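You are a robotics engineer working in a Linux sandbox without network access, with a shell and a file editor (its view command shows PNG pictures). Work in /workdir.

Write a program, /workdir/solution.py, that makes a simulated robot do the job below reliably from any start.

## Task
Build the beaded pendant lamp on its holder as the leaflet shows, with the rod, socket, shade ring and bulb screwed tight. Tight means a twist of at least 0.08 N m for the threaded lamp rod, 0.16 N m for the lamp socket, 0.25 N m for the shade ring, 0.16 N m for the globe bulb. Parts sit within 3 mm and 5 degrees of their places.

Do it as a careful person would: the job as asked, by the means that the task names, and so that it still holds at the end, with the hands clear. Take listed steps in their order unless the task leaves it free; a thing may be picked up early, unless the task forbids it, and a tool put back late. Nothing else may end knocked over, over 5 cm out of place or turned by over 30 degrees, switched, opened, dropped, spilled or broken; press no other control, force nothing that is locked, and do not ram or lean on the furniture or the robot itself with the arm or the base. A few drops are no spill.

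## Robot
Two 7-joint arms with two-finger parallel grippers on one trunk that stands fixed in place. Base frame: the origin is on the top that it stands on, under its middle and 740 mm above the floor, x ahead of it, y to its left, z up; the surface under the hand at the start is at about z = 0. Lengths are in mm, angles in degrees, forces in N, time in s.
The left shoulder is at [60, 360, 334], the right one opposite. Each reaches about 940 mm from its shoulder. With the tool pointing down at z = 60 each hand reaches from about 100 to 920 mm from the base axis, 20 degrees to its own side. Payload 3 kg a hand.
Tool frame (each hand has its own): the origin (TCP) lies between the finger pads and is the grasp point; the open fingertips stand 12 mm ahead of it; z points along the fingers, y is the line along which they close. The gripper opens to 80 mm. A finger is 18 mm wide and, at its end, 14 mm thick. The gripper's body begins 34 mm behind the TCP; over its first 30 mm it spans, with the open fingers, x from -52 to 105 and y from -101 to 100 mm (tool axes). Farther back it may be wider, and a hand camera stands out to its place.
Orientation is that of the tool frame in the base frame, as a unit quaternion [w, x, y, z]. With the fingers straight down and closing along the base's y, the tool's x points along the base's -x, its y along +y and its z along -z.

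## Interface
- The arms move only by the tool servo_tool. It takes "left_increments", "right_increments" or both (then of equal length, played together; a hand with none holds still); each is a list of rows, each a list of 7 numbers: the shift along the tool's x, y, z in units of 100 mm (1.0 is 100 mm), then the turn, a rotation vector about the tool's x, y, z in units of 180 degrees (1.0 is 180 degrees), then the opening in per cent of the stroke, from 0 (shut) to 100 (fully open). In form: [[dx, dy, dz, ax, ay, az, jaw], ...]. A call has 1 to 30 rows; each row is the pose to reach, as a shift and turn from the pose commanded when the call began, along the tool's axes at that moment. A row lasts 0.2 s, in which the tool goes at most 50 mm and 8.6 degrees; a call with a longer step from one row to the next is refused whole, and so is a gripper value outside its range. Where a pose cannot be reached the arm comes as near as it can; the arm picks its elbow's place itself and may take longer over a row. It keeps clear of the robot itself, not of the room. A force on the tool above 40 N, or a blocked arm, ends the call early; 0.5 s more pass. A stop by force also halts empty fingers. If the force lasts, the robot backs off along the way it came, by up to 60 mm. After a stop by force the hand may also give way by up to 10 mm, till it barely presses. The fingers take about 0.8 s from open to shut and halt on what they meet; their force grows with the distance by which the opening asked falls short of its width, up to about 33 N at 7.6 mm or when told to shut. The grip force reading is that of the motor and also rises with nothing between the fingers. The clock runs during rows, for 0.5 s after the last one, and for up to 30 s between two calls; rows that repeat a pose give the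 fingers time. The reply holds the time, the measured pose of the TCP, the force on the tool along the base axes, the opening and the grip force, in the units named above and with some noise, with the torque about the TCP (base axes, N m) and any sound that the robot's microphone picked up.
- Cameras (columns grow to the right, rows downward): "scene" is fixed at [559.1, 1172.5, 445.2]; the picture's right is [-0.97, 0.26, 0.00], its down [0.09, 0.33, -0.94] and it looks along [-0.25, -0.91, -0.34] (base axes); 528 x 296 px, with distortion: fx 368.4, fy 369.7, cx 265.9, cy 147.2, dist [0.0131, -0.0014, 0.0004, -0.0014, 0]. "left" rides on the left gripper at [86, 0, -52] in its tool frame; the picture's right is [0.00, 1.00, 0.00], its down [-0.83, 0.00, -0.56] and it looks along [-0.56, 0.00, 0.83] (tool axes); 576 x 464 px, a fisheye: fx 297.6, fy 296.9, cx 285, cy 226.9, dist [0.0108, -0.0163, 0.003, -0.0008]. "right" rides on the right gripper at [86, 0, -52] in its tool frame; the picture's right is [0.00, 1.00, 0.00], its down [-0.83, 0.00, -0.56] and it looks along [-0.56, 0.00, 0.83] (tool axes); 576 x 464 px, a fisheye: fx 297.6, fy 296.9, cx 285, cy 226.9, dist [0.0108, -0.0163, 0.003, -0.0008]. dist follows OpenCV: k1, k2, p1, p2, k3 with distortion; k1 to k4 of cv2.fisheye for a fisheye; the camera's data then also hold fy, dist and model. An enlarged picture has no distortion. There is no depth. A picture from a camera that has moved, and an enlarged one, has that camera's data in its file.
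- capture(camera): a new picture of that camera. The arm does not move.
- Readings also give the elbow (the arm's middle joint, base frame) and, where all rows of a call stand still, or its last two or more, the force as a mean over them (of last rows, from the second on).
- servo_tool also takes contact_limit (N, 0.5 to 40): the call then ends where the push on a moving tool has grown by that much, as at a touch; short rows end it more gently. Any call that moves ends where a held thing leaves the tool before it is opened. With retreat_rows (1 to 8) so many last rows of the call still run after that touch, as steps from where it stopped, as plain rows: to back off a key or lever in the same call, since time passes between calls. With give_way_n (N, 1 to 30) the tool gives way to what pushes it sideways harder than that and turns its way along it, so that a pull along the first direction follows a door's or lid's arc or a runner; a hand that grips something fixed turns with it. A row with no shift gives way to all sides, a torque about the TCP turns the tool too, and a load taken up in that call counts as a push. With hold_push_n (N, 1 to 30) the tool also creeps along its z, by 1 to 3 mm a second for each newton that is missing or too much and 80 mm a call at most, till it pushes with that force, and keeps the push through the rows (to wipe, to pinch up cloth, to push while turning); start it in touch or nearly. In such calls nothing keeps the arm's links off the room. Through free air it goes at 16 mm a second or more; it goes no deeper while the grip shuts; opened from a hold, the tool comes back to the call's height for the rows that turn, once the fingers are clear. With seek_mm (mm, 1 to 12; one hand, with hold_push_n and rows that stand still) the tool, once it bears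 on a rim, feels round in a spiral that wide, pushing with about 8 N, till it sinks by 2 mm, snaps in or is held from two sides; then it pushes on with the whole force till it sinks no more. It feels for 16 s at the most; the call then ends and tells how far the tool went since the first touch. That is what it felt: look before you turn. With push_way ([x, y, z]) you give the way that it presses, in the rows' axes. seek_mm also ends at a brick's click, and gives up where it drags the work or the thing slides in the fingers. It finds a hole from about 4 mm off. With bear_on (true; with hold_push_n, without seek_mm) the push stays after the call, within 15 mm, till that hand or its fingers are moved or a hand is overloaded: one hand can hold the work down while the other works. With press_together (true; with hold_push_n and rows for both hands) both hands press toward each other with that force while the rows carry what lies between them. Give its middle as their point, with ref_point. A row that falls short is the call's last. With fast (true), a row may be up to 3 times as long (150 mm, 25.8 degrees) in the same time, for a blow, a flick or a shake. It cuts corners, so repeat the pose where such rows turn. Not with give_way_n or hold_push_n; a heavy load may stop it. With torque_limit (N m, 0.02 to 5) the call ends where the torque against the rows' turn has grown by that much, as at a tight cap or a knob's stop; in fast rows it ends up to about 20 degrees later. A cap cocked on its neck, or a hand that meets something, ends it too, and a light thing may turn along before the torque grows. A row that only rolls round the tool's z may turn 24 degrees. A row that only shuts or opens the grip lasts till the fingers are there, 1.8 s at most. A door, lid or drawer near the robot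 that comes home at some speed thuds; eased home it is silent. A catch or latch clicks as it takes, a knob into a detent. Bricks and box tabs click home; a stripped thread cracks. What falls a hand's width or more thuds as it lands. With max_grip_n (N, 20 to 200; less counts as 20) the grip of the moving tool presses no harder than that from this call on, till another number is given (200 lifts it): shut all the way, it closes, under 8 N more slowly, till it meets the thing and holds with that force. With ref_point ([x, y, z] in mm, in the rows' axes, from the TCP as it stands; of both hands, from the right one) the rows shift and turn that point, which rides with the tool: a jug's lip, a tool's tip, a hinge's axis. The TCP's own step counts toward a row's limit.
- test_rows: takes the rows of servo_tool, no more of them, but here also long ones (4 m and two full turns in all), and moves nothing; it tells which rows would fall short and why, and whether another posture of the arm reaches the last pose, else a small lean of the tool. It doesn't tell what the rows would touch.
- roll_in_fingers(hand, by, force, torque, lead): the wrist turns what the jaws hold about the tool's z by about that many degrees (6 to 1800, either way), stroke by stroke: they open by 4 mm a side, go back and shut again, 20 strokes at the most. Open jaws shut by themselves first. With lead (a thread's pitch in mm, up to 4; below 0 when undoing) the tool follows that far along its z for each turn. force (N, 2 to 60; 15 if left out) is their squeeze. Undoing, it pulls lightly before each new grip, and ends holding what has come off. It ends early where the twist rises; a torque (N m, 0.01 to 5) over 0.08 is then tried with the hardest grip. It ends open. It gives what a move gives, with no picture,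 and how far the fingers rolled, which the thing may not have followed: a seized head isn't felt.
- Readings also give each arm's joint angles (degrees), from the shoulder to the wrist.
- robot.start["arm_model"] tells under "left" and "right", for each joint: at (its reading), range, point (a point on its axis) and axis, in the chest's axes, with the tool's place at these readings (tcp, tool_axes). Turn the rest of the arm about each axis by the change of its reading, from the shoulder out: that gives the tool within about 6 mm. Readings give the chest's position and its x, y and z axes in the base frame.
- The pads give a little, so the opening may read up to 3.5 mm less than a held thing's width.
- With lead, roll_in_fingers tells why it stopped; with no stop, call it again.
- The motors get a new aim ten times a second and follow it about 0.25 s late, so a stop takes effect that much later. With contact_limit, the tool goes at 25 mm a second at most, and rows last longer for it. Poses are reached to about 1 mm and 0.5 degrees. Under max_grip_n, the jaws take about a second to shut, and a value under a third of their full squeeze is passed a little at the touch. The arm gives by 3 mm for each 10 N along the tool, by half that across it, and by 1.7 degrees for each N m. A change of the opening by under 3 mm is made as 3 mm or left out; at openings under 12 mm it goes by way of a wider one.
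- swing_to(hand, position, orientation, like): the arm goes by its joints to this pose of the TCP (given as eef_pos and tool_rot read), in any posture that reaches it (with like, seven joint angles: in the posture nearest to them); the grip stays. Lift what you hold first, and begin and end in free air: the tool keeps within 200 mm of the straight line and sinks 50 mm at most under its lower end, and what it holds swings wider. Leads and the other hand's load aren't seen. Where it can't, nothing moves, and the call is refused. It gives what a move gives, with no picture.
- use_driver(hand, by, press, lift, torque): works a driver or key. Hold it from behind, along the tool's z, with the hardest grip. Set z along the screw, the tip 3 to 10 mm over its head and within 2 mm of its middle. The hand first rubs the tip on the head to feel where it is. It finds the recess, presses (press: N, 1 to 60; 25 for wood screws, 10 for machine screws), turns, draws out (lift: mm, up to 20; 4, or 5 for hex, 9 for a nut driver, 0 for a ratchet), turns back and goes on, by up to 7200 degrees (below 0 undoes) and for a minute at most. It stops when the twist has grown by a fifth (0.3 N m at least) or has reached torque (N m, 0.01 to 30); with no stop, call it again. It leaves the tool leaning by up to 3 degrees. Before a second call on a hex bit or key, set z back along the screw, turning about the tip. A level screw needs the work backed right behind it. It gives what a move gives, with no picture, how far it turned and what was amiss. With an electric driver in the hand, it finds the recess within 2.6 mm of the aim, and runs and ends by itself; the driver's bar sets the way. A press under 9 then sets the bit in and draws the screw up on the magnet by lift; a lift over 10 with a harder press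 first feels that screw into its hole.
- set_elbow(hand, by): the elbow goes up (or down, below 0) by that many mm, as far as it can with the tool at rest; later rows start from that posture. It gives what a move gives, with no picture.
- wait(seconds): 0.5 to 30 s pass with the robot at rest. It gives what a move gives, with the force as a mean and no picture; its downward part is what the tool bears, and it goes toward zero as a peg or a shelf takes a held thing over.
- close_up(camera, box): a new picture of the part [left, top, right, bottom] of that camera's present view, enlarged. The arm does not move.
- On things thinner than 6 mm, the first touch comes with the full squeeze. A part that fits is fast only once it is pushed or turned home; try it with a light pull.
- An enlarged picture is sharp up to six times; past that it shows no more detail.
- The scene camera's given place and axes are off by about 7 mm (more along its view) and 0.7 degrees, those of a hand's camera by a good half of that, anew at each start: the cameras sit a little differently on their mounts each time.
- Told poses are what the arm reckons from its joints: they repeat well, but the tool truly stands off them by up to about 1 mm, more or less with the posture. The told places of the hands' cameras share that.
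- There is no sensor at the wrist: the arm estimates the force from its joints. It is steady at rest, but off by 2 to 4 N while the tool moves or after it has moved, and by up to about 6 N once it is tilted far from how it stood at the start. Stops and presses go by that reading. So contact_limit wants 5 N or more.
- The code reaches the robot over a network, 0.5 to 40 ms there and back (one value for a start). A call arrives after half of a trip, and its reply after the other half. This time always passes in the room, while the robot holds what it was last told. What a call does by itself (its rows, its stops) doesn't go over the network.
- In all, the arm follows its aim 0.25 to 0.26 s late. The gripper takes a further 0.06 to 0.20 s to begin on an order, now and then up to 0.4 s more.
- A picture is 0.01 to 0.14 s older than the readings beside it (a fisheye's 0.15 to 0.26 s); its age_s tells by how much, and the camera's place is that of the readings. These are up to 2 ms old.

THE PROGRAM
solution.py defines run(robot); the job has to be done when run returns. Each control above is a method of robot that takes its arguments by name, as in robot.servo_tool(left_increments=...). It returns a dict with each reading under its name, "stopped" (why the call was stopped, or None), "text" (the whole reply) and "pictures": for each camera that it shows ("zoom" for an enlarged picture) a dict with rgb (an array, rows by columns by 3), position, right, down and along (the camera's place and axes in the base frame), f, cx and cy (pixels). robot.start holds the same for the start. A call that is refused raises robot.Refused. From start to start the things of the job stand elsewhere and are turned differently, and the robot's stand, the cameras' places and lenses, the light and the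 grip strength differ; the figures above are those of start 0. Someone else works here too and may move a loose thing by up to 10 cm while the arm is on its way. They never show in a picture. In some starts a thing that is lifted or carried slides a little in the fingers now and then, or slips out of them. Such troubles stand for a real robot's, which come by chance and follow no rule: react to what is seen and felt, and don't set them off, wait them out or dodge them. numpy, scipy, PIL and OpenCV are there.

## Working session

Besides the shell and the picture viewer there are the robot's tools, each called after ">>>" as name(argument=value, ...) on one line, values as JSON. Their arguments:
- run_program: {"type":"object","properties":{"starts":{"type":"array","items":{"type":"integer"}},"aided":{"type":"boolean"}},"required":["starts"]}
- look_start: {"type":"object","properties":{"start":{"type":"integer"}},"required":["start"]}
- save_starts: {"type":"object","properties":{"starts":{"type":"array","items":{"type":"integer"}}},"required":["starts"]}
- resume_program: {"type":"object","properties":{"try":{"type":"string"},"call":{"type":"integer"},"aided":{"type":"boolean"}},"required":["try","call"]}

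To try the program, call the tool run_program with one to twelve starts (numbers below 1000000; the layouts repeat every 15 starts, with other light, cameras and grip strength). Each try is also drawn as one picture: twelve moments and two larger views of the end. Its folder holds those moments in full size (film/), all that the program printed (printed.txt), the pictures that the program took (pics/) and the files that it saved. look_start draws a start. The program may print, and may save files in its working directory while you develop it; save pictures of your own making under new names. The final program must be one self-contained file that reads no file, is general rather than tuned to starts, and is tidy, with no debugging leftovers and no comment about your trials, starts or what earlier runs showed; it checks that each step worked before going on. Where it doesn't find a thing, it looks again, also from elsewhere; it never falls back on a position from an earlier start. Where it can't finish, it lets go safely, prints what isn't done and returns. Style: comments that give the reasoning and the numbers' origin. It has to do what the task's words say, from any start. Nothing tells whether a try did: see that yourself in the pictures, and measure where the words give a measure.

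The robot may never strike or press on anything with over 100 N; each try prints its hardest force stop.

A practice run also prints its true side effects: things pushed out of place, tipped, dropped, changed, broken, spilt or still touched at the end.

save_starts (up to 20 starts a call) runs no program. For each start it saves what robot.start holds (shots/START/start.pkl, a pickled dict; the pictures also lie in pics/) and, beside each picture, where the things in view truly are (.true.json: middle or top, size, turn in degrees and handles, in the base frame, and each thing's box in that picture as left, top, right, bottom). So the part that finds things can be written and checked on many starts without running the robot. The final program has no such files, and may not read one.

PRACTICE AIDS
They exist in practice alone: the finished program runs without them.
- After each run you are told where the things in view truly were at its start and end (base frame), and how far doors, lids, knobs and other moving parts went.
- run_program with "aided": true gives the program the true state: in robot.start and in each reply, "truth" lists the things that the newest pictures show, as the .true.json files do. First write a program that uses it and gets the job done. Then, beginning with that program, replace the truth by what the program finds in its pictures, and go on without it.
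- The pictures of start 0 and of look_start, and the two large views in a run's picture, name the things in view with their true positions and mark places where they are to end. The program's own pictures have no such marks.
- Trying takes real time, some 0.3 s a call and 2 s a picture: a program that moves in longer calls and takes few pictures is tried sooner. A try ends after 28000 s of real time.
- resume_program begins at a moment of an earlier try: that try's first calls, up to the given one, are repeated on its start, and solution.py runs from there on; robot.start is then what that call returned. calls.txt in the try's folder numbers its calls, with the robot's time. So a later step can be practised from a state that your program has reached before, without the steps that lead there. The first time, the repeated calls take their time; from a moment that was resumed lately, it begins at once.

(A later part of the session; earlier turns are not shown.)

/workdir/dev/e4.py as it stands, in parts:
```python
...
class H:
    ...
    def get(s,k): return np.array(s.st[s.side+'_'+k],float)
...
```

```bash
cd /workdir && cat src/10_geometry.py src/20_arm.py
```

```text
import cv2
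import numpy as np
from scipy.optimize import least_squares
from scipy.spatial.transform import Rotation

UP = np.array([0.0, 0.0, 1.0])
DOWN = np.diag([-1.0, 1.0, -1.0])   # tool axes with the fingers down, closing along y


class Trouble(Exception):
    """A step did not work out; the message says what was seen or felt."""


# ---------------------------------------------------------------- geometry

def unit(v):
    return v / (np.linalg.norm(v, axis=-1, keepdims=True) + 1e-12)


def turn(axis, degrees):
    """Rotation matrix (or a stack of them) about a unit axis."""
    return Rotation.from_rotvec(np.multiply.outer(degrees, axis), degrees=True).as_matrix()


def turn_vector(matrix):
    return Rotation.from_matrix(matrix).as_rotvec(degrees=True)


def turn_onto(a, b):
    """The least rotation that takes the unit vector a to b."""
    return turn(unit(np.cross(a, b)), angle_between(a, b))


def angle_between(a, b):
    return np.degrees(np.arctan2(np.linalg.norm(np.cross(a, b), axis=-1), np.sum(a * b, -1)))


def pointing_down(yaw, pitch=0.0):
    """Tool axes with a level closing line; a positive pitch raises the camera's side."""
    return turn(UP, yaw) @ DOWN @ turn([0, 1, 0], pitch)


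def at_height(point, z):
    return np.array([point[0], point[1], z], float)


def apart(a, b):
    """Distance seen from above."""
    return np.hypot(a[0] - b[0], a[1] - b[1])


class Column:
    """An upright cylinder to keep clear of."""

    def __init__(self, place, radius, top, bottom=-50.0):
        self.place, self.radius, self.top, self.bottom = np.array(place[:2]), radius, top, bottom

    def distance(self, points):
        side = np.hypot(points[..., 0] - self.place[0], points[..., 1] - self.place[1]) - self.radius
        over = np.maximum(points[..., 2] - self.top, self.bottom - points[..., 2])
        return np.hypot(np.maximum(side, 0), np.maximum(over, 0)) + np.minimum(np.maximum(side, over), 0)


class Box:
    """A box to keep clear of; the columns of axes are its edges' directions."""

    def __init__(self, middle, axes, size):
        self.middle, self.axes, self.half = np.array(middle, float), axes, np.array(size) / 2

    def distance(self, points):
        out = np.abs((points - self.middle) @ self.axes) - self.half
        return np.linalg.norm(np.maximum(out, 0), axis=-1) + np.minimum(out.max(-1), 0)


# ---------------------------------------------------------------- arm model and planning

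# The trunk: a round foot on the base axis, a bracket behind it and a pole that leans back.
TRUNK = np.array([[0, 0, 30, 52], [0, 0, 85, 56], [-60, 0, 100, 42], [-105, 0, 100, 36]]
                 + [[-15 - 0.19 * h, 0, 120 + h, 30] for h in range(0, 800, 40)], float)


class Linkage:
    """Kinematics of one arm from robot.start["arm_model"], and its shape as balls."""

    def __init__(self, start, side):
        model = start["arm_model"][side]
        axes, origin = np.array(start["chest axes"], float).T, np.array(start["chest position"])
        self.at = np.array(model["at"], float)
        self.low, self.high = np.array(model["range"], float).T
        self.point = np.array(model["point"]) @ axes.T + origin
        self.axis = unit(np.array(model["axis"]) @ axes.T)
        self.tcp = axes @ model["tcp"] + origin
        self.tool = Rotation.from_matrix(axes @ np.array(model["tool_axes"]).T).as_matrix()
        self.cross = np.array([np.cross(np.eye(3), a) for a in self.axis])
        self.link, self.centre, self.radius = map(np.array, zip(*self._shape()))
        # Links that can meet: hand and wrist with the lower links, the forearm's far
        # half with foot and shoulder, and the hand's body with the forearm.
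        a, b = np.meshgrid(self.link, self.link, indexing="ij")
        from_wrist = np.linalg.norm(self.centre - self.point[5], axis=1)
        body = ((self.centre - self.tcp) @ self.tool[:, 2] > -100)[:, None]
        self.pairs = np.nonzero((a >= 6) & (b <= 2) | (a == 7) & (b == 5) & body
                                | (a == 5) & (b <= 1) & (from_wrist < 180)[:, None])

    def _shape(self):
        """(link, centre, radius) of balls that fill the links' outlines in the pictures."""
        shoulder, upper, elbow, wrist = self.point[[1, 2, 3, 5]]
        foot = at_height(shoulder, 0)
        u = unit(upper - shoulder)
        f = self.axis[4] * np.sign(self.axis[4] @ (wrist - elbow))
        a2, a4, a6 = self.axis[[1, 3, 5]]

        def tool(x, y, z):
            return self.tcp + self.tool @ [x, y, z]

        return [
            (0, foot + [0, 0, 95], 66), (0, foot + [-70, 0, 70], 75), (0, foot + [10, 0, 25], 68),
            (0, foot + [-80, 50, 15], 55), (0, foot + [-80, -50, 15], 55),
            (1, shoulder - 75 * a2, 56), (1, shoulder - 30 * a2, 60), (1, shoulder - 170 * UP, 58),
            (1, shoulder - 60 * a2 - 60 * UP, 56), (1, shoulder - 120 * UP - 15 * a2, 60),
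            (2, shoulder + 30 * a2, 60), (2, shoulder + 75 * a2, 56), (2, shoulder + 170 * u, 58),
            (2, shoulder + 60 * a2 + 60 * u, 56), (2, shoulder + 120 * u + 15 * a2, 60),
            (3, upper - 100 * u, 60), (3, (upper + elbow) / 2 - 45 * u + 30 * a4, 56),
            (3, elbow + 60 * a4, 54), (3, elbow + 20 * a4, 56),
            (4, elbow - 20 * a4, 56), (4, elbow - 60 * a4, 54), (4, wrist - 289 * f, 57),
            (4, (wrist + elbow) / 2 - 147 * f - 30 * a4, 56),
            (5, wrist - 230 * f, 57), (5, wrist - 180 * f + 45 * a6, 45),
            (5, wrist - 135 * f + 80 * a6, 32), (5, wrist - 95 * f + 90 * a6, 34),
            (5, wrist - 50 * f + 92 * a6, 38), (5, wrist + 82 * a6, 48), (5, wrist + 35 * a6, 52),
            (6, wrist, 52), (6, (wrist + tool(0, 0, -207)) / 2, 54), (6, tool(0, 0, -243), 48),
            (6, tool(0, 0, -207), 50), (6, tool(0, 0, -170), 48),
            (7, tool(0, 0, -128), 47), (7, tool(0, -58, -127), 32), (7, tool(0, 70, -108), 18),
            (7, tool(86, 0, -55), 23), (7, tool(62, 0, -85), 15),
            *[(7, tool(0, y, -86), 32) for y in (-72, -36, 0, 36, 72)],
            *[(7, tool(0, y, -58), 25) for y in (-80, -48, -16, 16, 48, 80)]]

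    def frames(self, q):
        """Rotation and shift of the eight links, for each row of joint angles."""
        angle = np.radians(q - self.at)[..., None, None]
        rot, shift = np.empty((len(q), 8, 3, 3)), np.zeros((len(q), 8, 3))
        rot[:, 0] = np.eye(3)
        for j, k in enumerate(self.cross):
            joint = np.eye(3) + np.sin(angle[:, j]) * k + (1 - np.cos(angle[:, j])) * (k @ k)
            rot[:, j + 1] = rot[:, j] @ joint
            shift[:, j + 1] = shift[:, j] + (rot[:, j] - rot[:, j + 1]) @ self.point[j]
        return rot, shift

    def pose(self, q):
        rot, shift = self.frames(np.atleast_2d(q))
        return rot[:, 7] @ self.tcp + shift[:, 7], rot[:, 7] @ self.tool

    def balls(self, q, extra=np.zeros((0, 4))):
        """Centres and radii of the arm's balls, then of extra ones given in tool axes."""
        link = np.r_[self.link, np.full(len(extra), 7)]
        centre = np.r_[self.centre, self.tcp + extra[:, :3] @ self.tool.T]
        rot, shift = self.frames(np.atleast_2d(q))
        centres = np.einsum("nmab,mb->nma", rot[:, link], centre) + shift[:, link]
        return centres, np.r_[self.radius, extra[:, 3]]

    def solve(self, q, place, axes, steps=40):
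        """Least joint motion from each row of q to the pose, which is also how servo_tool
        moves the arm. Gives the angles and whether they reach it."""
        q = np.array(np.atleast_2d(q), float)
        for step in range(steps + 1):
            rot, shift = self.frames(q)
            tcp = rot[:, 7] @ self.tcp + shift[:, 7]
            twist = Rotation.from_matrix(axes @ (rot[:, 7] @ self.tool).transpose(0, 2, 1)).as_rotvec()
            error = np.c_[(place - tcp) / 300, twist]       # 300 mm weigh as much as a radian
            worst = np.abs(error).max(1)
            if step == steps or worst.max() < 1e-4:
                return q, worst < 2e-3
            axis = np.einsum("njab,jb->nja", rot[:, :7], self.axis)
            point = np.einsum("njab,jb->nja", rot[:, :7], self.point) + shift[:, :7]
            jac = np.concatenate([np.cross(axis, tcp[:, None] - point) / 300, axis], 2)
            square = jac.transpose(0, 2, 1) @ jac + 1e-3 * np.eye(6)
            change = np.degrees(jac @ np.linalg.solve(square, error[..., None]))[..., 0]
            change /= np.maximum(1, np.abs(change).max(1, keepdims=True) / 25)
            q = np.clip(q + change, self.low + 2, self.high - 2)

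    def slack(self, q):
        """Degrees left to the nearest joint limit."""
        return np.minimum(q - self.low, self.high - q).min(-1)


def finger_balls(opening):
    """The fingers in tool axes: 18 x 14 mm at the ends, splayed outward farther back."""
    half = opening / 2
    return np.array([[0, s * (half + out), z, r] for s in (-1, 1)
                     for out, z, r in ((7, 2, 10), (12, -12, 11), (24, -26, 12))], float)


class Space:
    """The room that one arm has: among the things on the table, the trunk and the other arm."""

    def __init__(self, linkage, solids, other, opening, load=np.zeros((0, 4))):
        self.linkage, self.solids = linkage, solids
        self.other = np.r_[other, TRUNK]
        self.extra = np.r_[finger_balls(opening), load]

    def gap(self, q):
        """Least clearance in mm for each row of joint angles. The links, which the balls fit
        more loosely than the fingers, are given some mm more."""
        arm = self.linkage
        centres, radius = arm.balls(q, self.extra)
        a, b = arm.pairs
        own = np.linalg.norm(centres[:, a] - centres[:, b], axis=2) - radius[a] - radius[b]
        gap = own.min(1)
        n = len(arm.link)
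        grown = radius + np.r_[np.where(arm.link == 7, 2, 10), np.zeros(len(self.extra))]
        moving = np.r_[arm.link > 0, np.ones(len(self.extra), bool)]
        squares = (centres ** 2).sum(2)[..., None] + (self.other[:, :3] ** 2).sum(1)
        between = np.sqrt(np.maximum(squares - 2 * centres @ self.other[:, :3].T, 0)) - self.other[:, 3]
        gap = np.minimum(gap, (between.min(2) - grown - 5)[:, moving].min(1))
        base = np.linalg.norm(centres[:, n:, None] - centres[:, None, :n][:, :, arm.link <= 2], axis=3)
        gap = np.minimum(gap, (base - radius[n:, None] - arm.radius[arm.link <= 2]).min((1, 2)))
        free = np.r_[arm.link > 2, np.ones(len(self.extra), bool)]
        centres, grown = centres[:, free], grown[free]
        gap = np.minimum(gap, (centres[..., 2] - grown + 3).min(1))
        for solid in self.solids:
            gap = np.minimum(gap, (solid.distance(centres) - grown).min(1))
        return gap

    def is_free(self, a, b, need):
        """Whether the straight way in joint space keeps the clearance need(q)."""
        q = np.linspace(a, b, int(np.abs(b - a).max() / 2.5) + 2)
        return all((self.gap(part) >= need(part)).all() for part in (q[::5], q))

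    def route(self, start, goal, rng, margin=20.0):
        """Postures to pass on the way from start to goal, or None. Two trees of free
        postures grow from the ends till they meet; then the corners are cut."""
        ends = np.array([start, goal])
        spare = np.minimum(self.gap(ends) - 1, margin)
        floor = min(self.linkage.pose(ends)[0][:, 2].min() - 15, 100)

        def need(q):
            # Near an end the arm may be as close to things as it is there.
            away = np.abs(q[:, None] - ends).max(2)
            wanted = np.minimum((spare + np.maximum(away - 8, 0) * 0.6).min(1), margin)
            return np.where(self.linkage.pose(q)[0][:, 2] < floor, np.inf, wanted)

        if self.is_free(start, goal, need):
            return [goal]
        trees = [[(start, None)], [(goal, None)]]
        for attempt in range(900):
            mine, theirs = trees[attempt % 2], trees[1 - attempt % 2]
            aim = start + rng.uniform() * (goal - start) + rng.normal(0, 20 + attempt / 8, 7)
            aim = np.clip(aim, self.linkage.low + 4, self.linkage.high - 4)
            near = min(mine, key=lambda node: np.linalg.norm(node[0] - aim))
            aim = near[0] + (aim - near[0]) * min(1, rng.uniform(10, 50) / np.abs(aim - near[0]).max())
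            if not self.is_free(near[0], aim, need):
                continue
            mine.append((aim, near))
            across = min(theirs, key=lambda node: np.linalg.norm(node[0] - aim))
            if self.is_free(aim, across[0], need):
                halves = [[], []]
                for half, node in zip(halves, (across, mine[-1]) if attempt % 2 else (mine[-1], across)):
                    while node:
                        half.append(node[0])
                        node = node[1]
                return self._shorten(halves[0][::-1] + halves[1], need)[1:]
        return None

    def _shorten(self, way, need):
        short, i = [way[0]], 0
        while i < len(way) - 1:
            i = next(j for j in range(len(way) - 1, i, -1) if j == i + 1 or self.is_free(way[i], way[j], need))
            short.append(way[i])
        for share in (0.6, 0.4, 0.25):
            for i in range(1, len(short) - 1):
                pulled = short[i] + share * ((short[i - 1] + short[i + 1]) / 2 - short[i])
                if self.is_free(short[i - 1], pulled, need) and self.is_free(pulled, short[i + 1], need):
                    short[i] = pulled
        return short

    def approaches(self, places, axes, rise, now, rng, sweep=0.0, tries=1400):
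        """Ways to come straight down by rise mm onto one of the given poses, best first, as
        (cost, index of the pose, posture above, posture there). With sweep the wrist must
        also be free to roll that many degrees either way."""
        arm = self.linkage
        index = rng.integers(len(axes), size=tries)
        places = np.broadcast_to(places, (len(axes), 3))
        seeds = rng.uniform(arm.low, arm.high, (tries, 7))
        seeds[::3] = np.clip(now + rng.normal(0, 1, seeds[::3].shape) * [15, 10, 15, 10, 15, 10, 70],
                             arm.low, arm.high)
        there, ok = arm.solve(seeds, places[index], axes[index])
        there, index = there[ok], index[ok]
        if not len(there):
            return []

        def cost(q, gap, slack):
            travel = np.abs(q - now) @ [1, 1, 1, 1, 0.8, 0.8, 0.35]
            return travel / 12 + 250 / (np.maximum(gap, 0) + 3) + 150 / (slack + 2)

        gap, slack = self.gap(there), arm.slack(there)
        keep = np.argsort(cost(there, gap, slack))[:250]
        keep = keep[gap[keep] > 0]
        there, index, gap, slack = there[keep], index[keep], gap[keep], slack[keep]
        if not len(there):
            return []
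        for roll in np.linspace(-sweep, sweep, 9) if sweep else ():
            rolled = there + [0, 0, 0, 0, 0, 0, roll]
            gap, slack = np.minimum(gap, self.gap(rolled)), np.minimum(slack, arm.slack(rolled))
        above = there
        for height in np.linspace(0, rise, int(np.ceil(rise / 15)) + 1)[1:]:
            above, ok = arm.solve(above, places[index] + height * UP, axes[index], 8)
            gap = np.minimum(gap, np.where(ok, self.gap(above), -1))
            slack = np.minimum(slack, arm.slack(above))
        costs = cost(above, gap, np.maximum(slack, 0))
        return [(costs[i], index[i], above[i], there[i])
                for i in np.argsort(costs) if gap[i] > 0 and slack[i] >= 2]
```

```bash
cd /workdir && cat dev/e4.py dev/e5.py dev/e6.py
```

```text
np.set_printoptions(precision=1, suppress=True, linewidth=200)
def quat(R):
    q=Rotation.from_matrix(R).as_quat(); return [float(q[3]),*map(float,q[:3])]
class H:
    def __init__(s,robot,st,side):
        s.r,s.st,s.side=robot,st,side; s.arm=Linkage(robot.start,side); s.sync(); s.jaw=80.
    def get(s,k): return np.array(s.st[s.side+'_'+k],float)
    p=property(lambda s:s.get('eef_pos')); q=property(lambda s:s.get('joint angles'))
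    R=property(lambda s:Rotation.from_quat(np.roll(s.get('tool_rot'),-1)).as_matrix())
    def sync(s): s.ap,s.aR=s.p,s.R
    def call(s,name,**kw):
        r=getattr(s.r,name)(**kw); s.st.update(r); s.last=r; return r
    def show(s,tag):
        extra=[l for l in s.last['text'].split('\n') if not l.startswith(('left','right','chest','clock','stop'))]
        print(tag,s.st['clock'],s.p,'F',s.get('wrist_force'),'Tz',s.get('torque')[2],'w',s.get('gripper_width'),s.get('finger_force'),'q7',s.q[6],(s.st['stopped'] or '')[:80],extra or '')
    def move(s,p=None,R=None,jaw=None,step=30,astep=8,hold=0,**kw):
        p=s.ap if p is None else np.array(p,float); R=s.aR if R is None else R
        if jaw is not None: s.jaw=jaw
        d=s.aR.T@(p-s.ap); rv=turn_vector(s.aR.T@R)
        n=int(max(1,np.ceil(np.linalg.norm(d)/step),np.ceil(np.linalg.norm(rv)/astep)))
        rows=[[*map(float,d*min(1,i/n)/100),*map(float,rv*min(1,i/n)/180),s.jaw/0.8] for i in range(1,n+1+hold)]
        r=s.call('servo_tool',**{s.side+'_increments':rows},**kw); s.ap,s.aR=p,R
        if r['stopped'] or 'hold_push_n' in kw: s.sync()
        return r
    def swing(s,q):
        p,R=s.arm.pose(q)
        try: s.call('swing_to',hand=s.side,position=p[0].tolist(),orientation=quat(R[0]),like=q.tolist())
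        except s.r.Refused as e:
            a=s.q; print('REFUSED',a,q,s.arm.pose(np.linspace(a,q,4))[0].round().tolist(),s.space([]).gap(np.linspace(a,q,6)),e)
            if np.abs(a-q).max()<10: raise
            s.swing((a+q)/2); s.swing(q); return
        s.ap,s.aR=p[0],R[0]
        if np.abs(s.q-q).max()>10: print('SWING OFF',q,s.q,s.last['stopped']); s.sync()
    def space(s,solids,load=np.zeros((0,4))):
        c,r=s.other.arm.balls(s.other.q); return Space(s.arm,solids,np.c_[c[0],r],s.jaw,load)
    def goto(s,q,solids,load=np.zeros((0,4))):
        way=s.space(solids,load).route(s.q,q,rng)
        for w in way:
            a=s.q; n=int(np.abs(w-a).max()/70)+1
            for k in range(1,n+1): s.swing(a+(w-a)*k/n)
    def over(s,P,rise,solids,load=np.zeros((0,4)),sweep=0,yaws=np.arange(-180,180,10.),off=np.zeros(3),travel=None):
        Rs=pointing_down(yaws); Ps=np.array(P,float)-Rs@off
        A=s.space(solids,load).approaches(Ps,Rs,rise,s.q,rng,sweep)
        s.goto(A[0][2],solids+(travel or []),load); s.move(Ps[A[0][1]]+rise*UP,Rs[A[0][1]]); return Ps[A[0][1]]
    def pic(s): return s.r.capture(camera=s.side)
rng=np.random.default_rng(0)
def setup(robot):
    st=dict(robot.start); Lh,Rh=H(robot,st,'left'),H(robot,st,'right'); Lh.other,Rh.other=Rh,Lh
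    return Lh,Rh
B=np.array([270.,14.3,0])
LEAF=Box([564,159,133],turn(UP,-3),[193,420,265]); BOARD=Box([270,14,0],np.eye(3),[160,160,40])
PARK=np.array([-30,-25,0,130,0,75,-30.])
def truth(robot):
    T={}
    for t in robot.capture(camera='scene')['truth']: T.setdefault(t['name'],[]).append(t)
    return T
def tell(robot,name): print('   true',[(t['centre'],t['tilt'],t['foot_top_z'],t['yaw']) for t in truth(robot).get(name,[])])
def run(robot):
    L,R=setup(robot)
    ROD=Column((400,-314),8,208); BULB=Column((400,-372),26,82)
    L.goto(PARK,[LEAF]); R.move(jaw=30)
    R.over([400,-314,195],60,[LEAF,BULB],travel=[ROD]); R.pic()
    R.move([400,-314,195],contact_limit=8); R.show('at rod'); R.move(jaw=0,hold=2); R.show('grip'); R.pic()
    R.move([400,-314,250],step=10); R.show('lift'); tell(robot,'threaded lamp rod'); R.pic()
    load=np.array([[0,0,z,9.] for z in range(20,180,20)])
    R.over(B+[0,0,195-14+35+8],25,[LEAF,BULB],load,sweep=80,travel=[BOARD]); R.show('over'); tell(robot,'threaded lamp rod')
    c=R.pic()['pictures']['right']; robot.close_up(camera='right',box=[240,120,330,210])
    R.move(B+[0,0,195-14+35+4]); R.move(B+[0,0,195-14+35-8],step=2,contact_limit=6); R.show('touch'); tell(robot,'threaded lamp rod')
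    robot.close_up(camera='right',box=[240,120,330,210])
    for i in range(3):
        R.call('roll_in_fingers',hand='right',by=1800,force=20,torque=0.14,lead=1.0); R.show('roll'); tell(robot,'threaded lamp rod')
        if 'twist' in R.last['text'] or 'tight' in R.last['text']: break
    R.sync(); R.jaw=float(R.get('gripper_width')); R.pic(); robot.close_up(camera='right',box=[240,120,330,210])
def run(robot):
    L,R=setup(robot); R.jaw=17
    LAMP=Column(B,8,216); BULB=Column((400,-372),26,82)
    R.move(R.p+[0,0,60]); R.goto(PARK,[LEAF,LAMP,BOARD])
    def near(h,name,P):
        c=robot.capture(camera=h.side)['truth']; return min([t for t in c if t['name']==name],key=lambda t:apart(t['centre'],P))
    def pick(h,name,P,zg,w,extra,off=np.zeros(3),yaws=np.arange(-180,180,10.),rise=60):
        h.move(jaw=w+16)
        for k in range(4):
            G=h.over([P[0],P[1],zg],rise,[LEAF,LAMP,BOARD]+extra,off=off,yaws=yaws)
            t=near(h,name,P)
            if apart(t['centre'],P)>1.5: print('MOVED',t); P=t['centre']; continue
            h.move(G+[0,0,10]); h.move(G,step=5,contact_limit=8); h.move(jaw=0,hold=2); h.show('grip '+name); 
            h.pic(); robot.close_up(camera=h.side,box=[185,260,385,460])
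            r=h.move(G+[0,0,70],step=15)
            if not r['stopped']: return
            h.move(jaw=w+16); t=near(h,name,P); print('LOST',t); P=t['centre']
    def thread(h,name,P,zg,w,hgt,low,load=np.zeros((0,4)),extra=[],rise=60):
        pick(h,name,P,zg,w,extra,rise=rise)
        load=np.array([[0,0,zg-hgt/2,max(w,hgt)/2]]) if not len(load) else load
        h.over(B+[0,0,216+zg],25,[LEAF,BOARD],load,travel=[LAMP])
        h.move(B+[0,0,216+zg+3]); h.move(B+[0,0,low],step=4,contact_limit=8); h.show('down')
        h.move(jaw=w+14,hold=3); h.show('open'); t=near(h,name,B); print('   ',t['centre'],t['foot_top_z'],t['tilt'])
        h.move(B+[0,0,260]); h.pic()
    thread(L,'pendant canopy',(461,463),41.5,27,40,190,np.array([[35*np.cos(a),35*np.sin(a),27,27] for a in np.arange(0,6.2,.78)]))
    ex=[Column(B,62,40),Column(B,27,200)]
    thread(L,'brass collar',(280,111),13.5,24,12,190,extra=ex)
    thread(L,'large ribbed bead',(317,320),21,51,42,190,extra=ex)
    thread(L,'brass collar',(365,99),13.5,24,12,190,extra=ex+[Column((369,45),12,12)])
    thread(L,'medium ribbed bead',(179,451),17.5,42,35,190,extra=ex,rise=42)
    thread(L,'brass collar',(369,45),13.5,24,12,190,extra=ex)
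    thread(L,'small ribbed bead',(400,319),14,34,28,188,extra=ex)
    L.goto(PARK,[LEAF,LAMP,BOARD])
    thread(R,'socket cup',(168,-124),13.5,47,14,213,extra=ex)
    pick(R,'lamp socket',(347,-213),42,37,ex+[BULB,Column((485,-155),70,40)])
    R.over(B+[0,0,216+42],25,[LEAF,BOARD],np.array([[0,0,20,30.]]),sweep=80,travel=[LAMP])
    R.move(B+[0,0,216+42+3]); R.pic(); R.move(B+[0,0,240],step=2,contact_limit=6); R.show('touch'); t=near(R,'lamp socket',B); print('   ',t['centre'],t['foot_top_z'],t['tilt'])
    for i in range(4):
        R.call('roll_in_fingers',hand='right',by=1800,force=20,torque=0.24,lead=1.0); R.show('roll'); t=near(R,'lamp socket',B); print('   ',t['centre'],t['foot_top_z'],t['tilt'],t['yaw'])
        if R.last['stopped']: break
```

```bash
cd /workdir && cat dev/base.py dev/m1.py dev/m2.py dev/m3.py dev/m7.py dev/mos.py; ls shots/13 shots/13/pics; cat shots/13/pics/*scene.true.json | head -c 5000
```

```text
import numpy as np, cv2, time, pickle
from scipy.spatial.transform import Rotation as Rot
np.set_printoptions(precision=2, suppress=True, linewidth=200)
def quat2R(q): return Rot.from_quat([q[1],q[2],q[3],q[0]]).as_matrix()
def R2quat(R):
    q=Rot.from_matrix(R).as_quat(); return [float(q[3]),float(q[0]),float(q[1]),float(q[2])]
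DOWN=np.diag([-1.,1,-1])
def Rz(a): return Rot.from_euler('z',a,degrees=True).as_matrix()
def Ry(a): return Rot.from_euler('y',a,degrees=True).as_matrix()
def Rx(a): return Rot.from_euler('x',a,degrees=True).as_matrix()
def down(yaw,tilt=0): return Rz(yaw)@DOWN@Ry(tilt)
class Bot:
    def __init__(s,robot):
        s.r=robot; s.st=dict(robot.start); s.jaw={h:min(100,s.st[h+'_gripper_width']/0.8) for h in('left','right')}
    def up(s,r):
        s.st.update({k:v for k,v in r.items() if k!='pictures'}); s.last=r; return r
    def p(s,h): return np.array(s.st[h+'_eef_pos'],float)
    def R(s,h): return quat2R(s.st[h+'_tool_rot'])
    def F(s,h): return np.array(s.st[h+'_wrist_force'],float)
    def w(s,h): return s.st[h+'_gripper_width']
    def show(s,h,tag=''):
        R=s.R(h)
        print(tag,'t',s.st['clock'],'p',s.p(h),'z',R[:,2]*57.3,'yaw',round(np.degrees(np.arctan2(-R[0,1],R[1,1])),1),'F',s.F(h),'T',s.st[h+'_torque'],'w',s.w(h),'g',s.st[h+'_finger_force'],'q',s.st[h+'_joint angles'],'stop',s.st['stopped'])
    def go(s,h,p=None,R=None,jaw=None,step=40,astep=8,hold=0,**kw):
        p0,R0=s.p(h),s.R(h)
        p=p0 if p is None else np.array(p,float); R=R0 if R is None else R
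        if jaw is not None: s.jaw[h]=float(np.clip(jaw/0.8,0,100))
        d=R0.T@(p-p0); rv=Rot.from_matrix(R0.T@R).as_rotvec(degrees=True)
        n=int(max(1,np.ceil(np.linalg.norm(d)/step),np.ceil(np.linalg.norm(rv)/astep)))
        if n+hold>30:
            f=25/n
            r=s.go(h,p0+(p-p0)*f,R0@Rot.from_rotvec(rv*f,degrees=True).as_matrix(),None,step*1.01,astep*1.01,0,**kw)
            if r['stopped']: return r
            return s.go(h,p,R,None,step,astep,hold,**kw)
        rows=[[*map(float,d*min(1,i/n)/100),*map(float,rv*min(1,i/n)/180),s.jaw[h]] for i in range(1,n+1+hold)]
        return s.up(s.r.servo_tool(**{h+'_increments':rows},**kw))
    def call(s,name,**kw): return s.up(getattr(s.r,name)(**kw))
def project(c,P):
    P=np.atleast_2d(P)-c['position']
    x,y,z=P@c['right'],P@c['down'],P@c['along']
    if c.get('model')=='fisheye':
        r=np.hypot(x,y)+1e-12; t=np.arctan2(r,z); k=c['dist']
        td=t*(1+k[0]*t**2+k[1]*t**4+k[2]*t**6+k[3]*t**8)
        u,v=td*x/r,td*y/r
    else: u,v=x/z,y/z
    return np.c_[c['cx']+c['f']*u,c['cy']+c.get('fy',c['f'])*v]
def zoom(b,cam,c,P,half):
    u,v=project(c,P)[0]
    H,W=c['rgb'].shape[:2]
    hw=half*W/H
    box=[int(max(0,u-hw)),int(max(0,v-half)),int(min(W,u+hw)),int(min(H,v+half))]
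    return b.r.close_up(camera=cam,box=box)['pictures']['zoom']
import sys; sys.path.insert(0,'dev')
from base import *
D=pickle.load(open('runs/005_start13/d_geom.pkl','rb'))
def rect(c,cen,half,z,res):
    n=int(2*half/res); g=(np.arange(n)-(n-1)/2)*res
    X,Y=np.meshgrid(cen[0]+g,cen[1]-g)
    uv=project(c,np.c_[X.ravel(),Y.ravel(),np.full(n*n,z)]).astype(np.float32).reshape(n,n,2)
    return cv2.remap(c['rgb'],uv[...,0],uv[...,1],cv2.INTER_CUBIC)
if __name__=='__main__':
    for i in (0,3,5,6,16):
        d=D[i]
        print(d['R'].T@(d['full']['position']-d['p']), d['R'].T@d['full']['along'],d['R'].T@d['full']['right'])
    ims=[rect(D[i]['full'],[271,16],100,16,0.5) for i in (0,3,4)]
    ims+=[rect(D[i]['zoom'],[271,16],50,18,0.25) for i in (0,3,4)]
    cv2.imwrite('tmp/c.png',np.vstack([np.hstack(ims[:3]),np.hstack(ims[3:])])[...,::-1])
import sys; sys.path.insert(0,'dev')
from m1 import *
from scipy.optimize import least_squares
from scipy.ndimage import map_coordinates, gaussian_filter
def corr(c,x):
    c=dict(c); Rc=np.c_[c['right'],c['down'],c['along']]
    U,_,V=np.linalg.svd(Rc); Rc=U@V
    c['position']=c['position']+Rc@x[:3]; Rc=Rc@Rot.from_rotvec(x[3:],degrees=True).as_matrix()
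    c['right'],c['down'],c['along']=Rc.T
    return c
def circ(c,cen,z,r,search,sign,res=0.15):
    im=rect(c,cen,r+search+2,z,res).astype(np.float32).mean(2)
    g=np.log(gaussian_filter(im,1.5)+10); gy,gx=np.gradient(g)
    n=int(r/res)+4; yy,xx=np.mgrid[-n:n+1,-n:n+1]; d=np.hypot(xx,yy)+1e-9; w=np.exp(-0.5*((d-r/res)/1.5)**2)
    m=np.hypot(gx,gy); k=1/(m+0.03)
    s=sign*(cv2.filter2D(gx*k,-1,(w*xx/d).astype(np.float32))+cv2.filter2D(gy*k,-1,(w*yy/d).astype(np.float32)))/w.sum()
    N=len(s); e=int(r/res); s[:e]=s[-e:]=-1; s[:,:e]=s[:,-e:]=-1
    i,j=np.unravel_index(s.argmax(),s.shape)
    return np.array([cen[0]+(j-(N-1)/2)*res,cen[1]-(i-(N-1)/2)*res,z]),s.max()
if __name__=='__main__':
    L0=np.array([[202,85,16],[340,85,16],[202,-53,16],[340,-53,16],[271,53,18],[271,-21,18],[271,16,34.]])
    obs=[]
    for i in list(range(7))+list(range(16,23)):
        d=D[i]
        for k,P in enumerate(L0):
            c=d['full'] if k<4 else d['zoom']
            Q,s=circ(c,P,P[2],3.7 if k<6 else 5.3,6,1)
            if s>0.2: obs.append((i,k,c,project(c,Q)[0]))
    def res(x,which=None):
        out=[]
        for i,k,c,uv in obs:
            cc=corr(c,x[:6] if i<10 else x[6:12]); P=x[12:].reshape(-1,3)[k]+(x[-0:][:0].sum())
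            out.append((project(cc,P)[0]-uv)/c['f']*np.linalg.norm(P-c['position']))
        return np.ravel(out)
    r=least_squares(res,np.r_[np.zeros(12),L0.ravel()],loss='soft_l1',f_scale=0.3)
    print(r.x[:12].reshape(2,6)); print(r.x[12:].reshape(-1,3)); e=np.linalg.norm(res(r.x).reshape(-1,2),axis=1); print(len(e),np.percentile(e,[50,75,90,100]))
    np.save('tmp/he13.npy',r.x[:12].reshape(2,6))
    allobs=obs
    for nm,sel in (('right',lambda i:i<10),('left',lambda i:i>10)):
        obs=[o for o in allobs if sel(o[0])]
        r=least_squares(res,np.r_[np.zeros(12),L0.ravel()],loss='soft_l1',f_scale=0.3)
        print(nm,r.x[:12].reshape(2,6)); print(r.x[12:].reshape(-1,3)[[0,3,4,5,6]]); e=np.linalg.norm(res(r.x).reshape(-1,2),axis=1); print(len(e),np.percentile(e,[50,75,90,100]))
import sys; sys.path.insert(0,'dev')
from m2 import *
from scipy.ndimage import maximum_filter
HE={'right':np.array([-2.2,-0.15,0.4,0.2,0.27,0.1]),'left':np.array([-0.65,2.4,8.8,-0.1,0.18,0.])}
def grad(c,s=1.2):
    g=np.log(gaussian_filter(c['rgb'].astype(np.float32).mean(2),s)+10); gy,gx=np.gradient(g); return gx,gy
def rzmap(c,cen,rs,zs):
    gx,gy=grad(c); a=np.linspace(0,2*np.pi,120,endpoint=False); M=np.zeros((len(zs),len(rs)))
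    for i,z in enumerate(zs):
        P=np.stack([cen[0]+rs[:,None]*np.cos(a),cen[1]+rs[:,None]*np.sin(a),np.full((len(rs),120),z)],-1)
        uv=project(c,P.reshape(-1,3)).reshape(len(rs),120,2); t=np.roll(uv,1,1)-np.roll(uv,-1,1); t/=np.linalg.norm(t,axis=2,keepdims=True)
        X=map_coordinates(gx,[uv[...,1],uv[...,0]],order=1); Y=map_coordinates(gy,[uv[...,1],uv[...,0]],order=1)
        n=np.abs(X*t[...,1]-Y*t[...,0]); M[i]=(n/(np.hypot(X,Y)+0.02)).mean(1)
    return M
if __name__=='__main__':
  out=[]
  for i,cen,zt,rt,R,H in [(7,(168,-124),14,23.3,26,14),(10,(347,-213),48,18,25,48),(11,(230,-287),13,19,28,13),(12,(485,-155),40,69.5,72,40),(23,(280,111),12,5.7,13,12),(25,(317,320),42,7,27,42),(27,(400,319),28,7,18,28),(29,(461,463),40,7,62,40),(0,(270,14.3),35,9.8,12,35)]:
    c=corr(D[i]['zoom'],HE[D[i]['h']])
    rs=np.arange(3,R,0.1 if R<40 else 0.2); zs=np.arange(-1,H+2,0.25)
    best=max(((rzmap(c,(cen[0]+dx,cen[1]+dy),rs[(rs>rt-3)&(rs<rt+3)],[zt]).max(),dx,dy) for dx in np.arange(-1.5,1.6,.3) for dy in np.arange(-1.5,1.6,.3)))
    cc=(cen[0]+best[1],cen[1]+best[2])
    M=rzmap(c,cc,rs,zs)
    pk=np.argwhere((M==maximum_filter(M,(9,7)))&(M>0.25)); pk=sorted(pk,key=lambda p:-M[tuple(p)])[:10]
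    print(D[i]['tag'],np.round(best,2),[(round(float(rs[j]),1),float(zs[k]),round(float(M[k,j]),2)) for k,j in pk])
import pickle,glob,collections
exec(''.join(open(f).read() for f in sorted(glob.glob('src/[12]*.py'))))
np.set_printoptions(precision=0,suppress=True,linewidth=200)
S=pickle.load(open('shots/13/start.pkl','rb'))
L={h:Linkage(S,h) for h in('left','right')}
O=pickle.load(open(sorted(glob.glob('runs/*/probe.pkl'))[-1],'rb'))
print(collections.Counter((o['tag'],o['why']) for o in O))
for tag in ('other','trunk','own'):
  oo=[o for o in O if o['tag']==tag and 'body' in o['why'] and o['row']>5 and o['ok']]
  oo.sort(key=lambda o:(round(o['p'][2]),round(o['R'][2,2],2)))
  for o in oo[::max(1,len(oo)//16)]:
    a=L[o['side']]; c,r=L['left' if o['side']=='right' else 'right'].balls(o['oq']); sp=Space(a,[],np.c_[c[0],r],80)
    sp.other=sp.other; b=np.array([60,360,0.]) if tag!='trunk' else np.zeros(3)
    u=unit(at_height(b-o['p'],0))
    cc,rr=a.balls(o['q']); oth=sp.other if tag!='own' else np.c_[cc[0],rr][a.link<=2]
    m=a.link>=5; D=np.linalg.norm(cc[0,m,None]-oth[:,:3],axis=2)-rr[m,None]-oth[:,3]; i,j=np.unravel_index(D.argmin(),D.shape)
    print(tag,'z',round(o['p'][2]),'r',round(apart(o['p'],b)),'u_tool',(o['R'].T@u*10),'gap',round(D.min()),'ball',np.nonzero(m)[0][i],'vs',j,'wrist r',round(apart(cc[0,30],b)))
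import sys, cv2, numpy as np
# usage: mos.py out cols width files...
out,cols,w=sys.argv[1],int(sys.argv[2]),int(sys.argv[3])
ims=[]
for f in sys.argv[4:]:
    i=cv2.imread(f)
    i=cv2.resize(i,(w,int(i.shape[0]*w/i.shape[1])),interpolation=cv2.INTER_AREA if w<i.shape[1] else cv2.INTER_CUBIC)
    cv2.putText(i,f.split('/')[-1][:-4],(3,14),0,0.45,(0,255,255),1)
    ims.append(i)
rows=[]
for k in range(0,len(ims),cols):
    r=ims[k:k+cols]; h=max(i.shape[0] for i in r)
    r=[np.pad(i,((0,h-i.shape[0]),(0,0),(0,0))) for i in r]
    r=np.hstack(r); rows.append(np.pad(r,((0,0),(0,cols*w-r.shape[1]),(0,0))))
cv2.imwrite(out,np.vstack(rows))
shots/13:
pics
start.pkl

shots/13/pics:
000_left.json
000_left.png
000_left.true.json
000_right.json
000_right.png
000_right.true.json
000_scene.json
000_scene.png
000_scene.true.json
{"time_s": 0.0, "things": [{"name": "pendant canopy", "centre": [461.0, 463.0, 20.0], "size": [120.0, 120.0, 40.0], "yaw": -77.0, "tilt": 0, "foot_top_z": [0.0, 40.0], "box": [100, 92, 141, 131]}, {"name": "brass collar", "centre": [369.0, 45.0, 6.0], "size": [24.0, 24.0, 12.0], "yaw": -95.0, "tilt": 0, "foot_top_z": [0.0, 12.0], "box": [254, 139, 262, 147]}, {"name": "large ribbed bead", "centre": [317.0, 320.0, 21.0], "size": [51.0, 51.0, 42.0], "yaw": -80.0, "tilt": 0, "foot_top_z": [0.0, 42.0], "box": [152, 148, 170, 166]}, {"name": "brass collar", "centre": [280.0, 111.0, 6.0], "size": [24.0, 24.0, 12.0], "yaw": -58.0, "tilt": 0, "foot_top_z": [0.0, 12.0], "box": [230, 168, 238, 177]}, {"name": "medium ribbed bead", "centre": [179.0, 451.0, 18.0], "size": [42.0, 42.0, 35.0], "yaw": -86.0, "tilt": 0, "foot_top_z": [0.0, 35.0], "box": [101, 196, 118, 210]}, {"name": "brass collar", "centre": [365.0, 99.0, 6.0], "size": [24.0, 24.0, 12.0], "yaw": -90.0, "tilt":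 0, "foot_top_z": [0.0, 12.0], "box": [236, 140, 244, 148]}, {"name": "small ribbed bead", "centre": [400.0, 319.0, 14.0], "size": [34.0, 34.0, 28.0], "yaw": -92.0, "tilt": 0, "foot_top_z": [0.0, 28.0], "box": [160, 124, 171, 137]}, {"name": "socket cup", "centre": [168.0, -124.0, 7.0], "size": [47.0, 47.0, 14.0], "yaw": -85.0, "tilt": 0, "foot_top_z": [0.0, 14.0], "box": [307, 204, 325, 222]}, {"name": "drum shade", "centre": [485.0, -155.0, 20.0], "size": [140.0, 140.0, 40.0], "yaw": -79.0, "tilt": 0, "foot_top_z": [0.0, 40.0], "box": [302, 82, 351, 131]}, {"name": "threaded lamp rod", "centre": [400.0, -314.0, 111.0], "size": [17.0, 15.0, 194.0], "yaw": -90.0, "tilt": 0, "foot_top_z": [14.0, 208.0], "box": [378, 106, 404, 136]}, {"name": "lamp socket", "centre": [347.0, -213.0, 24.0], "size": [46.0, 46.0, 48.0], "yaw": -62.0, "tilt": 0, "foot_top_z": [0.0, 48.0], "box": [338, 141, 355, 159]}, {"name": "shade ring", "centre": [230.0, -287.0, 7.0], "size": [52.0, 52.0, 13.0], "yaw": -78.0, "tilt": 0, "foot_top_z": [0.0, 13.0], "box": [364, 183, 384, 202]}, {"name": "globe bulb", "centre": [400.0, -372.0, 44.0], "size": [48.0, 48.0, 76.0], "yaw": -90.0, "tilt": 0, "foot_top_z": [6.0, 82.0], "box": [396, 122, 414, 138]}, {"name": "leaflet", "centre": [564.0, 159.0, 133.0], "size": [420.0, 193.0, 265.0], "yaw": -93.0, "tilt": 0, "foot_top_z": [0.0, 265.0], "box": [133, 10, 298, 117]}]}
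```

View /workdir/start0/pics/000_scene.png

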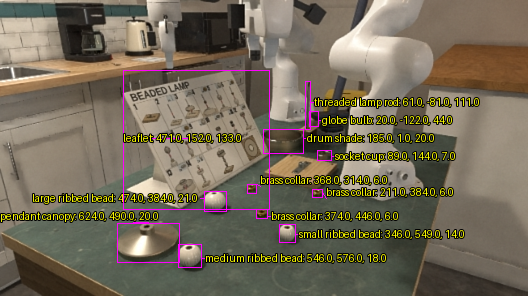

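```bash
cd /workdir && cat > dev/lay.py <<'EOF'
import json,glob,numpy as np
def layout(k):
    T={}
    for f in sorted(glob.glob(f'shots/{k}/pics/*.true.json')):
        for t in json.load(open(f))['things']:
            L=T.setdefault(t['name'],[])
            if not any(np.hypot(*(np.array(t['centre'])-u['centre'])[:2])<3 for u in L): L.append(t)
    return T
if __name__=='__main__':
  for k in range(15):
    T=layout(k)
    print(k,' '.join(f"{n.split()[0][:3]+n.split()[-1][:3]}"+''.join(f"({t['centre'][0]:.0f},{t['centre'][1]:.0f})" for t in T[n]) for n in sorted(T)), T.get('leaflet',[{}])[0].get('yaw'))
EOF
python dev/lay.py; python - <<'EOF'
import pickle
S=pickle.load(open('/workdir/shots/13/start.pkl','rb'))
print(S.keys()); print(S['text'][:1500]); print(S['arm_model']['left'])
EOF
```

```text
0 bracol(211,384)(374,446)(368,314) drusha(185,1) globul(20,-122) larbea(474,384) lealea(471,152) medbea(546,576) pencan(624,490) smabea(346,549) soccup(89,144) thrrod(61,-81) -136.0
1 bracol(212,157)(220,243)(296,186) drusha(441,-190) globul(400,-372) lamsoc(325,-138) larbea(356,319) lealea(567,124) medbea(211,497) pencan(388,480) sharin(290,-330) smabea(220,385) soccup(251,-178) thrrod(400,-314) -89.0
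2 bracol(147,89)(264,168)(216,107) drusha(390,-215) globul(400,-372) lamsoc(374,-95) larbea(198,276) lealea(584,148) medbea(234,468) pencan(379,464) sharin(201,-320) smabea(369,314) soccup(271,-172) thrrod(400,-314) -89.0
3 bracol(308,220)(260,323)(299,302) drusha(171,-19) globul(20,-122) larbea(409,556) lealea(450,168) medbea(524,612) pencan(612,450) smabea(335,484) soccup(77,116) thrrod(61,-81) -136.0
4 bracol(128,122)(182,105)(352,196) drusha(398,-195) globul(400,-372) lamsoc(185,-190) larbea(218,306) lealea(559,133) medbea(144,473) pencan(444,448) sharin(276,-357) smabea(273,430) soccup(272,-114) thrrod(400,-314) -98.0
5 bracol(235,108)(285,157)(233,168) drusha(398,-201) globul(400,-372) lamsoc(169,-163) larbea(283,342) lealea(535,141) pencan(393,479) sharin(237,-363) smabea(278,432) soccup(162,-40) thrrod(400,-314) -80.0
6 bracol(274,145)(299,248)(370,31) drusha(422,-198) globul(400,-372) lamsoc(138,-246) larbea(212,287) lealea(536,133) medbea(148,461) pencan(447,471) sharin(196,-372) smabea(303,306) soccup(283,-159) thrrod(400,-314) -85.0
7 bracol(374,110)(201,218)(292,176) drusha(495,-150) globul(400,-372) lamsoc(352,-185) larbea(190,285) lealea(584,212) medbea(360,348) pencan(403,477) sharin(191,-234) smabea(244,397) soccup(234,-152) thrrod(400,-314) -89.0
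8 bracol(328,110)(169,217)(274,162) drusha(470,-167) globul(400,-372) lamsoc(169,-139) larbea(195,322) lealea(538,141) medbea(200,427) pencan(442,457) sharin(199,-375) smabea(286,354) soccup(240,-156) thrrod(400,-314) -92.0
9 bracol(178,47)(368,218)(227,153) drusha(394,-215) globul(400,-372) lamsoc(195,-253) larbea(243,312) lealea(550,158) medbea(251,483) pencan(419,460) sharin(269,-360) smabea(360,309) soccup(143,-83) thrrod(400,-314) -93.0
10 bracol(382,125)(209,250)(272,208) drusha(471,-159) globul(400,-372) lamsoc(264,-225) larbea(218,329) lealea(570,149) medbea(264,463) pencan(416,483) sharin(274,-317) smabea(378,303) soccup(207,-105) thrrod(400,-314) -89.0
11 bracol(196,55)(281,102)(340,78) drusha(466,-287) globul(400,-472) larbea(187,126) lealea(545,50) medbea(265,361) pencan(433,344) sharin(326,-313) smabea(201,309) thrrod(400,-414) -92.0
12 bracol(282,119)(237,263)(341,137) drusha(444,-183) globul(400,-372) lamsoc(164,-218) larbea(364,314) lealea(532,144) medbea(286,511) pencan(466,463) sharin(290,-301) smabea(314,406) soccup(308,-144) thrrod(400,-314) -94.0
13 bracol(369,45)(280,111)(365,99) drusha(485,-155) globul(400,-372) lamsoc(347,-213) larbea(317,320) lealea(564,159) medbea(179,451) pencan(461,463) sharin(230,-287) smabea(400,319) soccup(168,-124) thrrod(400,-314) -93.0
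14 bracol(129,93)(176,255)(241,124) drusha(464,-178) globul(400,-372) lamsoc(326,-216) larbea(282,322) lealea(542,132) pencan(410,456) sharin(313,-286) smabea(288,434) soccup(245,-157) thrrod(400,-314) -95.0
dict_keys(['stopped', 'text', 'clock', 'left_eef_pos', 'left_tool_rot', 'left_wrist_force', 'left_torque', 'left_gripper_width', 'left_finger_force', 'left_joint angles', 'left_elbow', 'right_eef_pos', 'right_tool_rot', 'right_wrist_force', 'right_torque', 'right_gripper_width', 'right_finger_force', 'right_joint angles', 'right_elbow', 'chest position', 'chest axes', 'pictures', 'arm_model'])
clock: 0.0
left_eef_pos: [622.2, 281.1, 351.8]
left_tool_rot: [0.0, 0.0, 1.0, 0.0]
left_wrist_force: [0.0, 0.0, 0.0]
left_torque: [0.0, 0.0, 0.0]
left_gripper_width: 80.1
left_finger_force: 0.1
left_joint angles: [4.3, 2.6, 3.7, 112.3, -0.2, 65.0, 8.1]
left_elbow: [155.9, 346.9, 645.9]
right_eef_pos: [624.4, -167.1, 362.4]
right_tool_rot: [0.0, 0.0, 1.0, 0.0]
right_wrist_force: [0.0, 0.0, 0.0]
right_torque: [0.0, 0.0, 0.0]
right_gripper_width: 80.1
right_finger_force: 0.1
right_joint angles: [13.8, 7.2, 5.3, 104.9, -0.7, 67.9, 19.3]
right_elbow: [175.9, -324.0, 637.0]
chest position: [-0.2, -0.0, 334.0]
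chest axes: [[1.0, 0.0, 0.0], [0.0, 1.0, 0.0], [0.0, 0.0, 1.0]]
{'at': [4.35, 2.64, 3.69, 112.31, -0.19, 65.04, 8.1], 'range': [[-164.0, 164.0], [-99.0, 99.0], [-164.0, 164.0], [6.0, 174.0], [-164.0, 164.0], [-33.0, 179.0], [-209.0, 119.0]], 'point': [[60.0, 360.0, 0.0], [60.0, 360.0, 0.0], [74.5, 358.9, 315.7], [156.1, 347.4, 311.9], [535.3, 293.6, 224.8], [535.3, 293.6, 224.8], [622.4, 281.2, 117.8]], 'axis': [[0.0, 0.0, -1.0], [0.0758, 0.9971, 0.0], [-0.0458, 0.0035, -0.9989], [0.1397, 0.9902, -0.003], [-0.8977, 0.1279, 0.4217], [0.1411, 0.99, 0.0001], [-0.0004, 0.0, 1.0]], 'slides': [False, False, False, False, False, False, False], 'tcp': [622.5, 281.2, 17.8], 'tool_axes': [[-1.0, 0.0003, -0.0004], [0.0003, 1.0, 0.0], [0.0004, 0.0, -1.0]]}
```

```bash
cd /workdir && python dev/mos.py tmp/a.png 4 480 shots/{0,1,2,3,4,5,6,7,8,9,10,11,12,13,14}/pics/000_scene.png && ls runs/005_start13/pics | head -100 | tr '\n' ' '
```

```text
000_left.json 000_left.png 000_right.json 000_right.png 000_scene.json 000_scene.png 007_right.json 007_right.png 008_zoom.json 008_zoom.png 011_right.json 011_right.png 012_zoom.json 012_zoom.png 016_right.json 016_right.png 017_zoom.json 017_zoom.png 020_right.json 020_right.png 021_zoom.json 021_zoom.png 025_right.json 025_right.png 026_zoom.json 026_zoom.png 029_right.json 029_right.png 030_zoom.json 030_zoom.png 036_right.json 036_right.png 037_zoom.json 037_zoom.png 043_right.json 043_right.png 044_zoom.json 044_zoom.png 050_right.json 050_right.png 051_zoom.json 051_zoom.png 057_right.json 057_right.png 058_zoom.json 058_zoom.png 064_right.json 064_right.png 065_zoom.json 065_zoom.png 068_right.json 068_right.png 069_zoom.json 069_zoom.png 075_right.json 075_right.png 076_zoom.json 076_zoom.png 082_right.json 082_right.png 083_zoom.json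 083_zoom.png 089_right.json 089_right.png 090_zoom.json 090_zoom.png 092_right.json 092_right.png 093_zoom.json 093_zoom.png 102_left.json 102_left.png 103_zoom.json 103_zoom.png 106_left.json 106_left.png 107_zoom.json 107_zoom.png 111_left.json 111_left.png 112_zoom.json 112_zoom.png 115_left.json 115_left.png 116_zoom.json 116_zoom.png 120_left.json 120_left.png 121_zoom.json 121_zoom.png 124_left.json 124_left.png 125_zoom.json 125_zoom.png 131_left.json 131_left.png 132_zoom.json 132_zoom.png 135_left.json 135_left.png 
```

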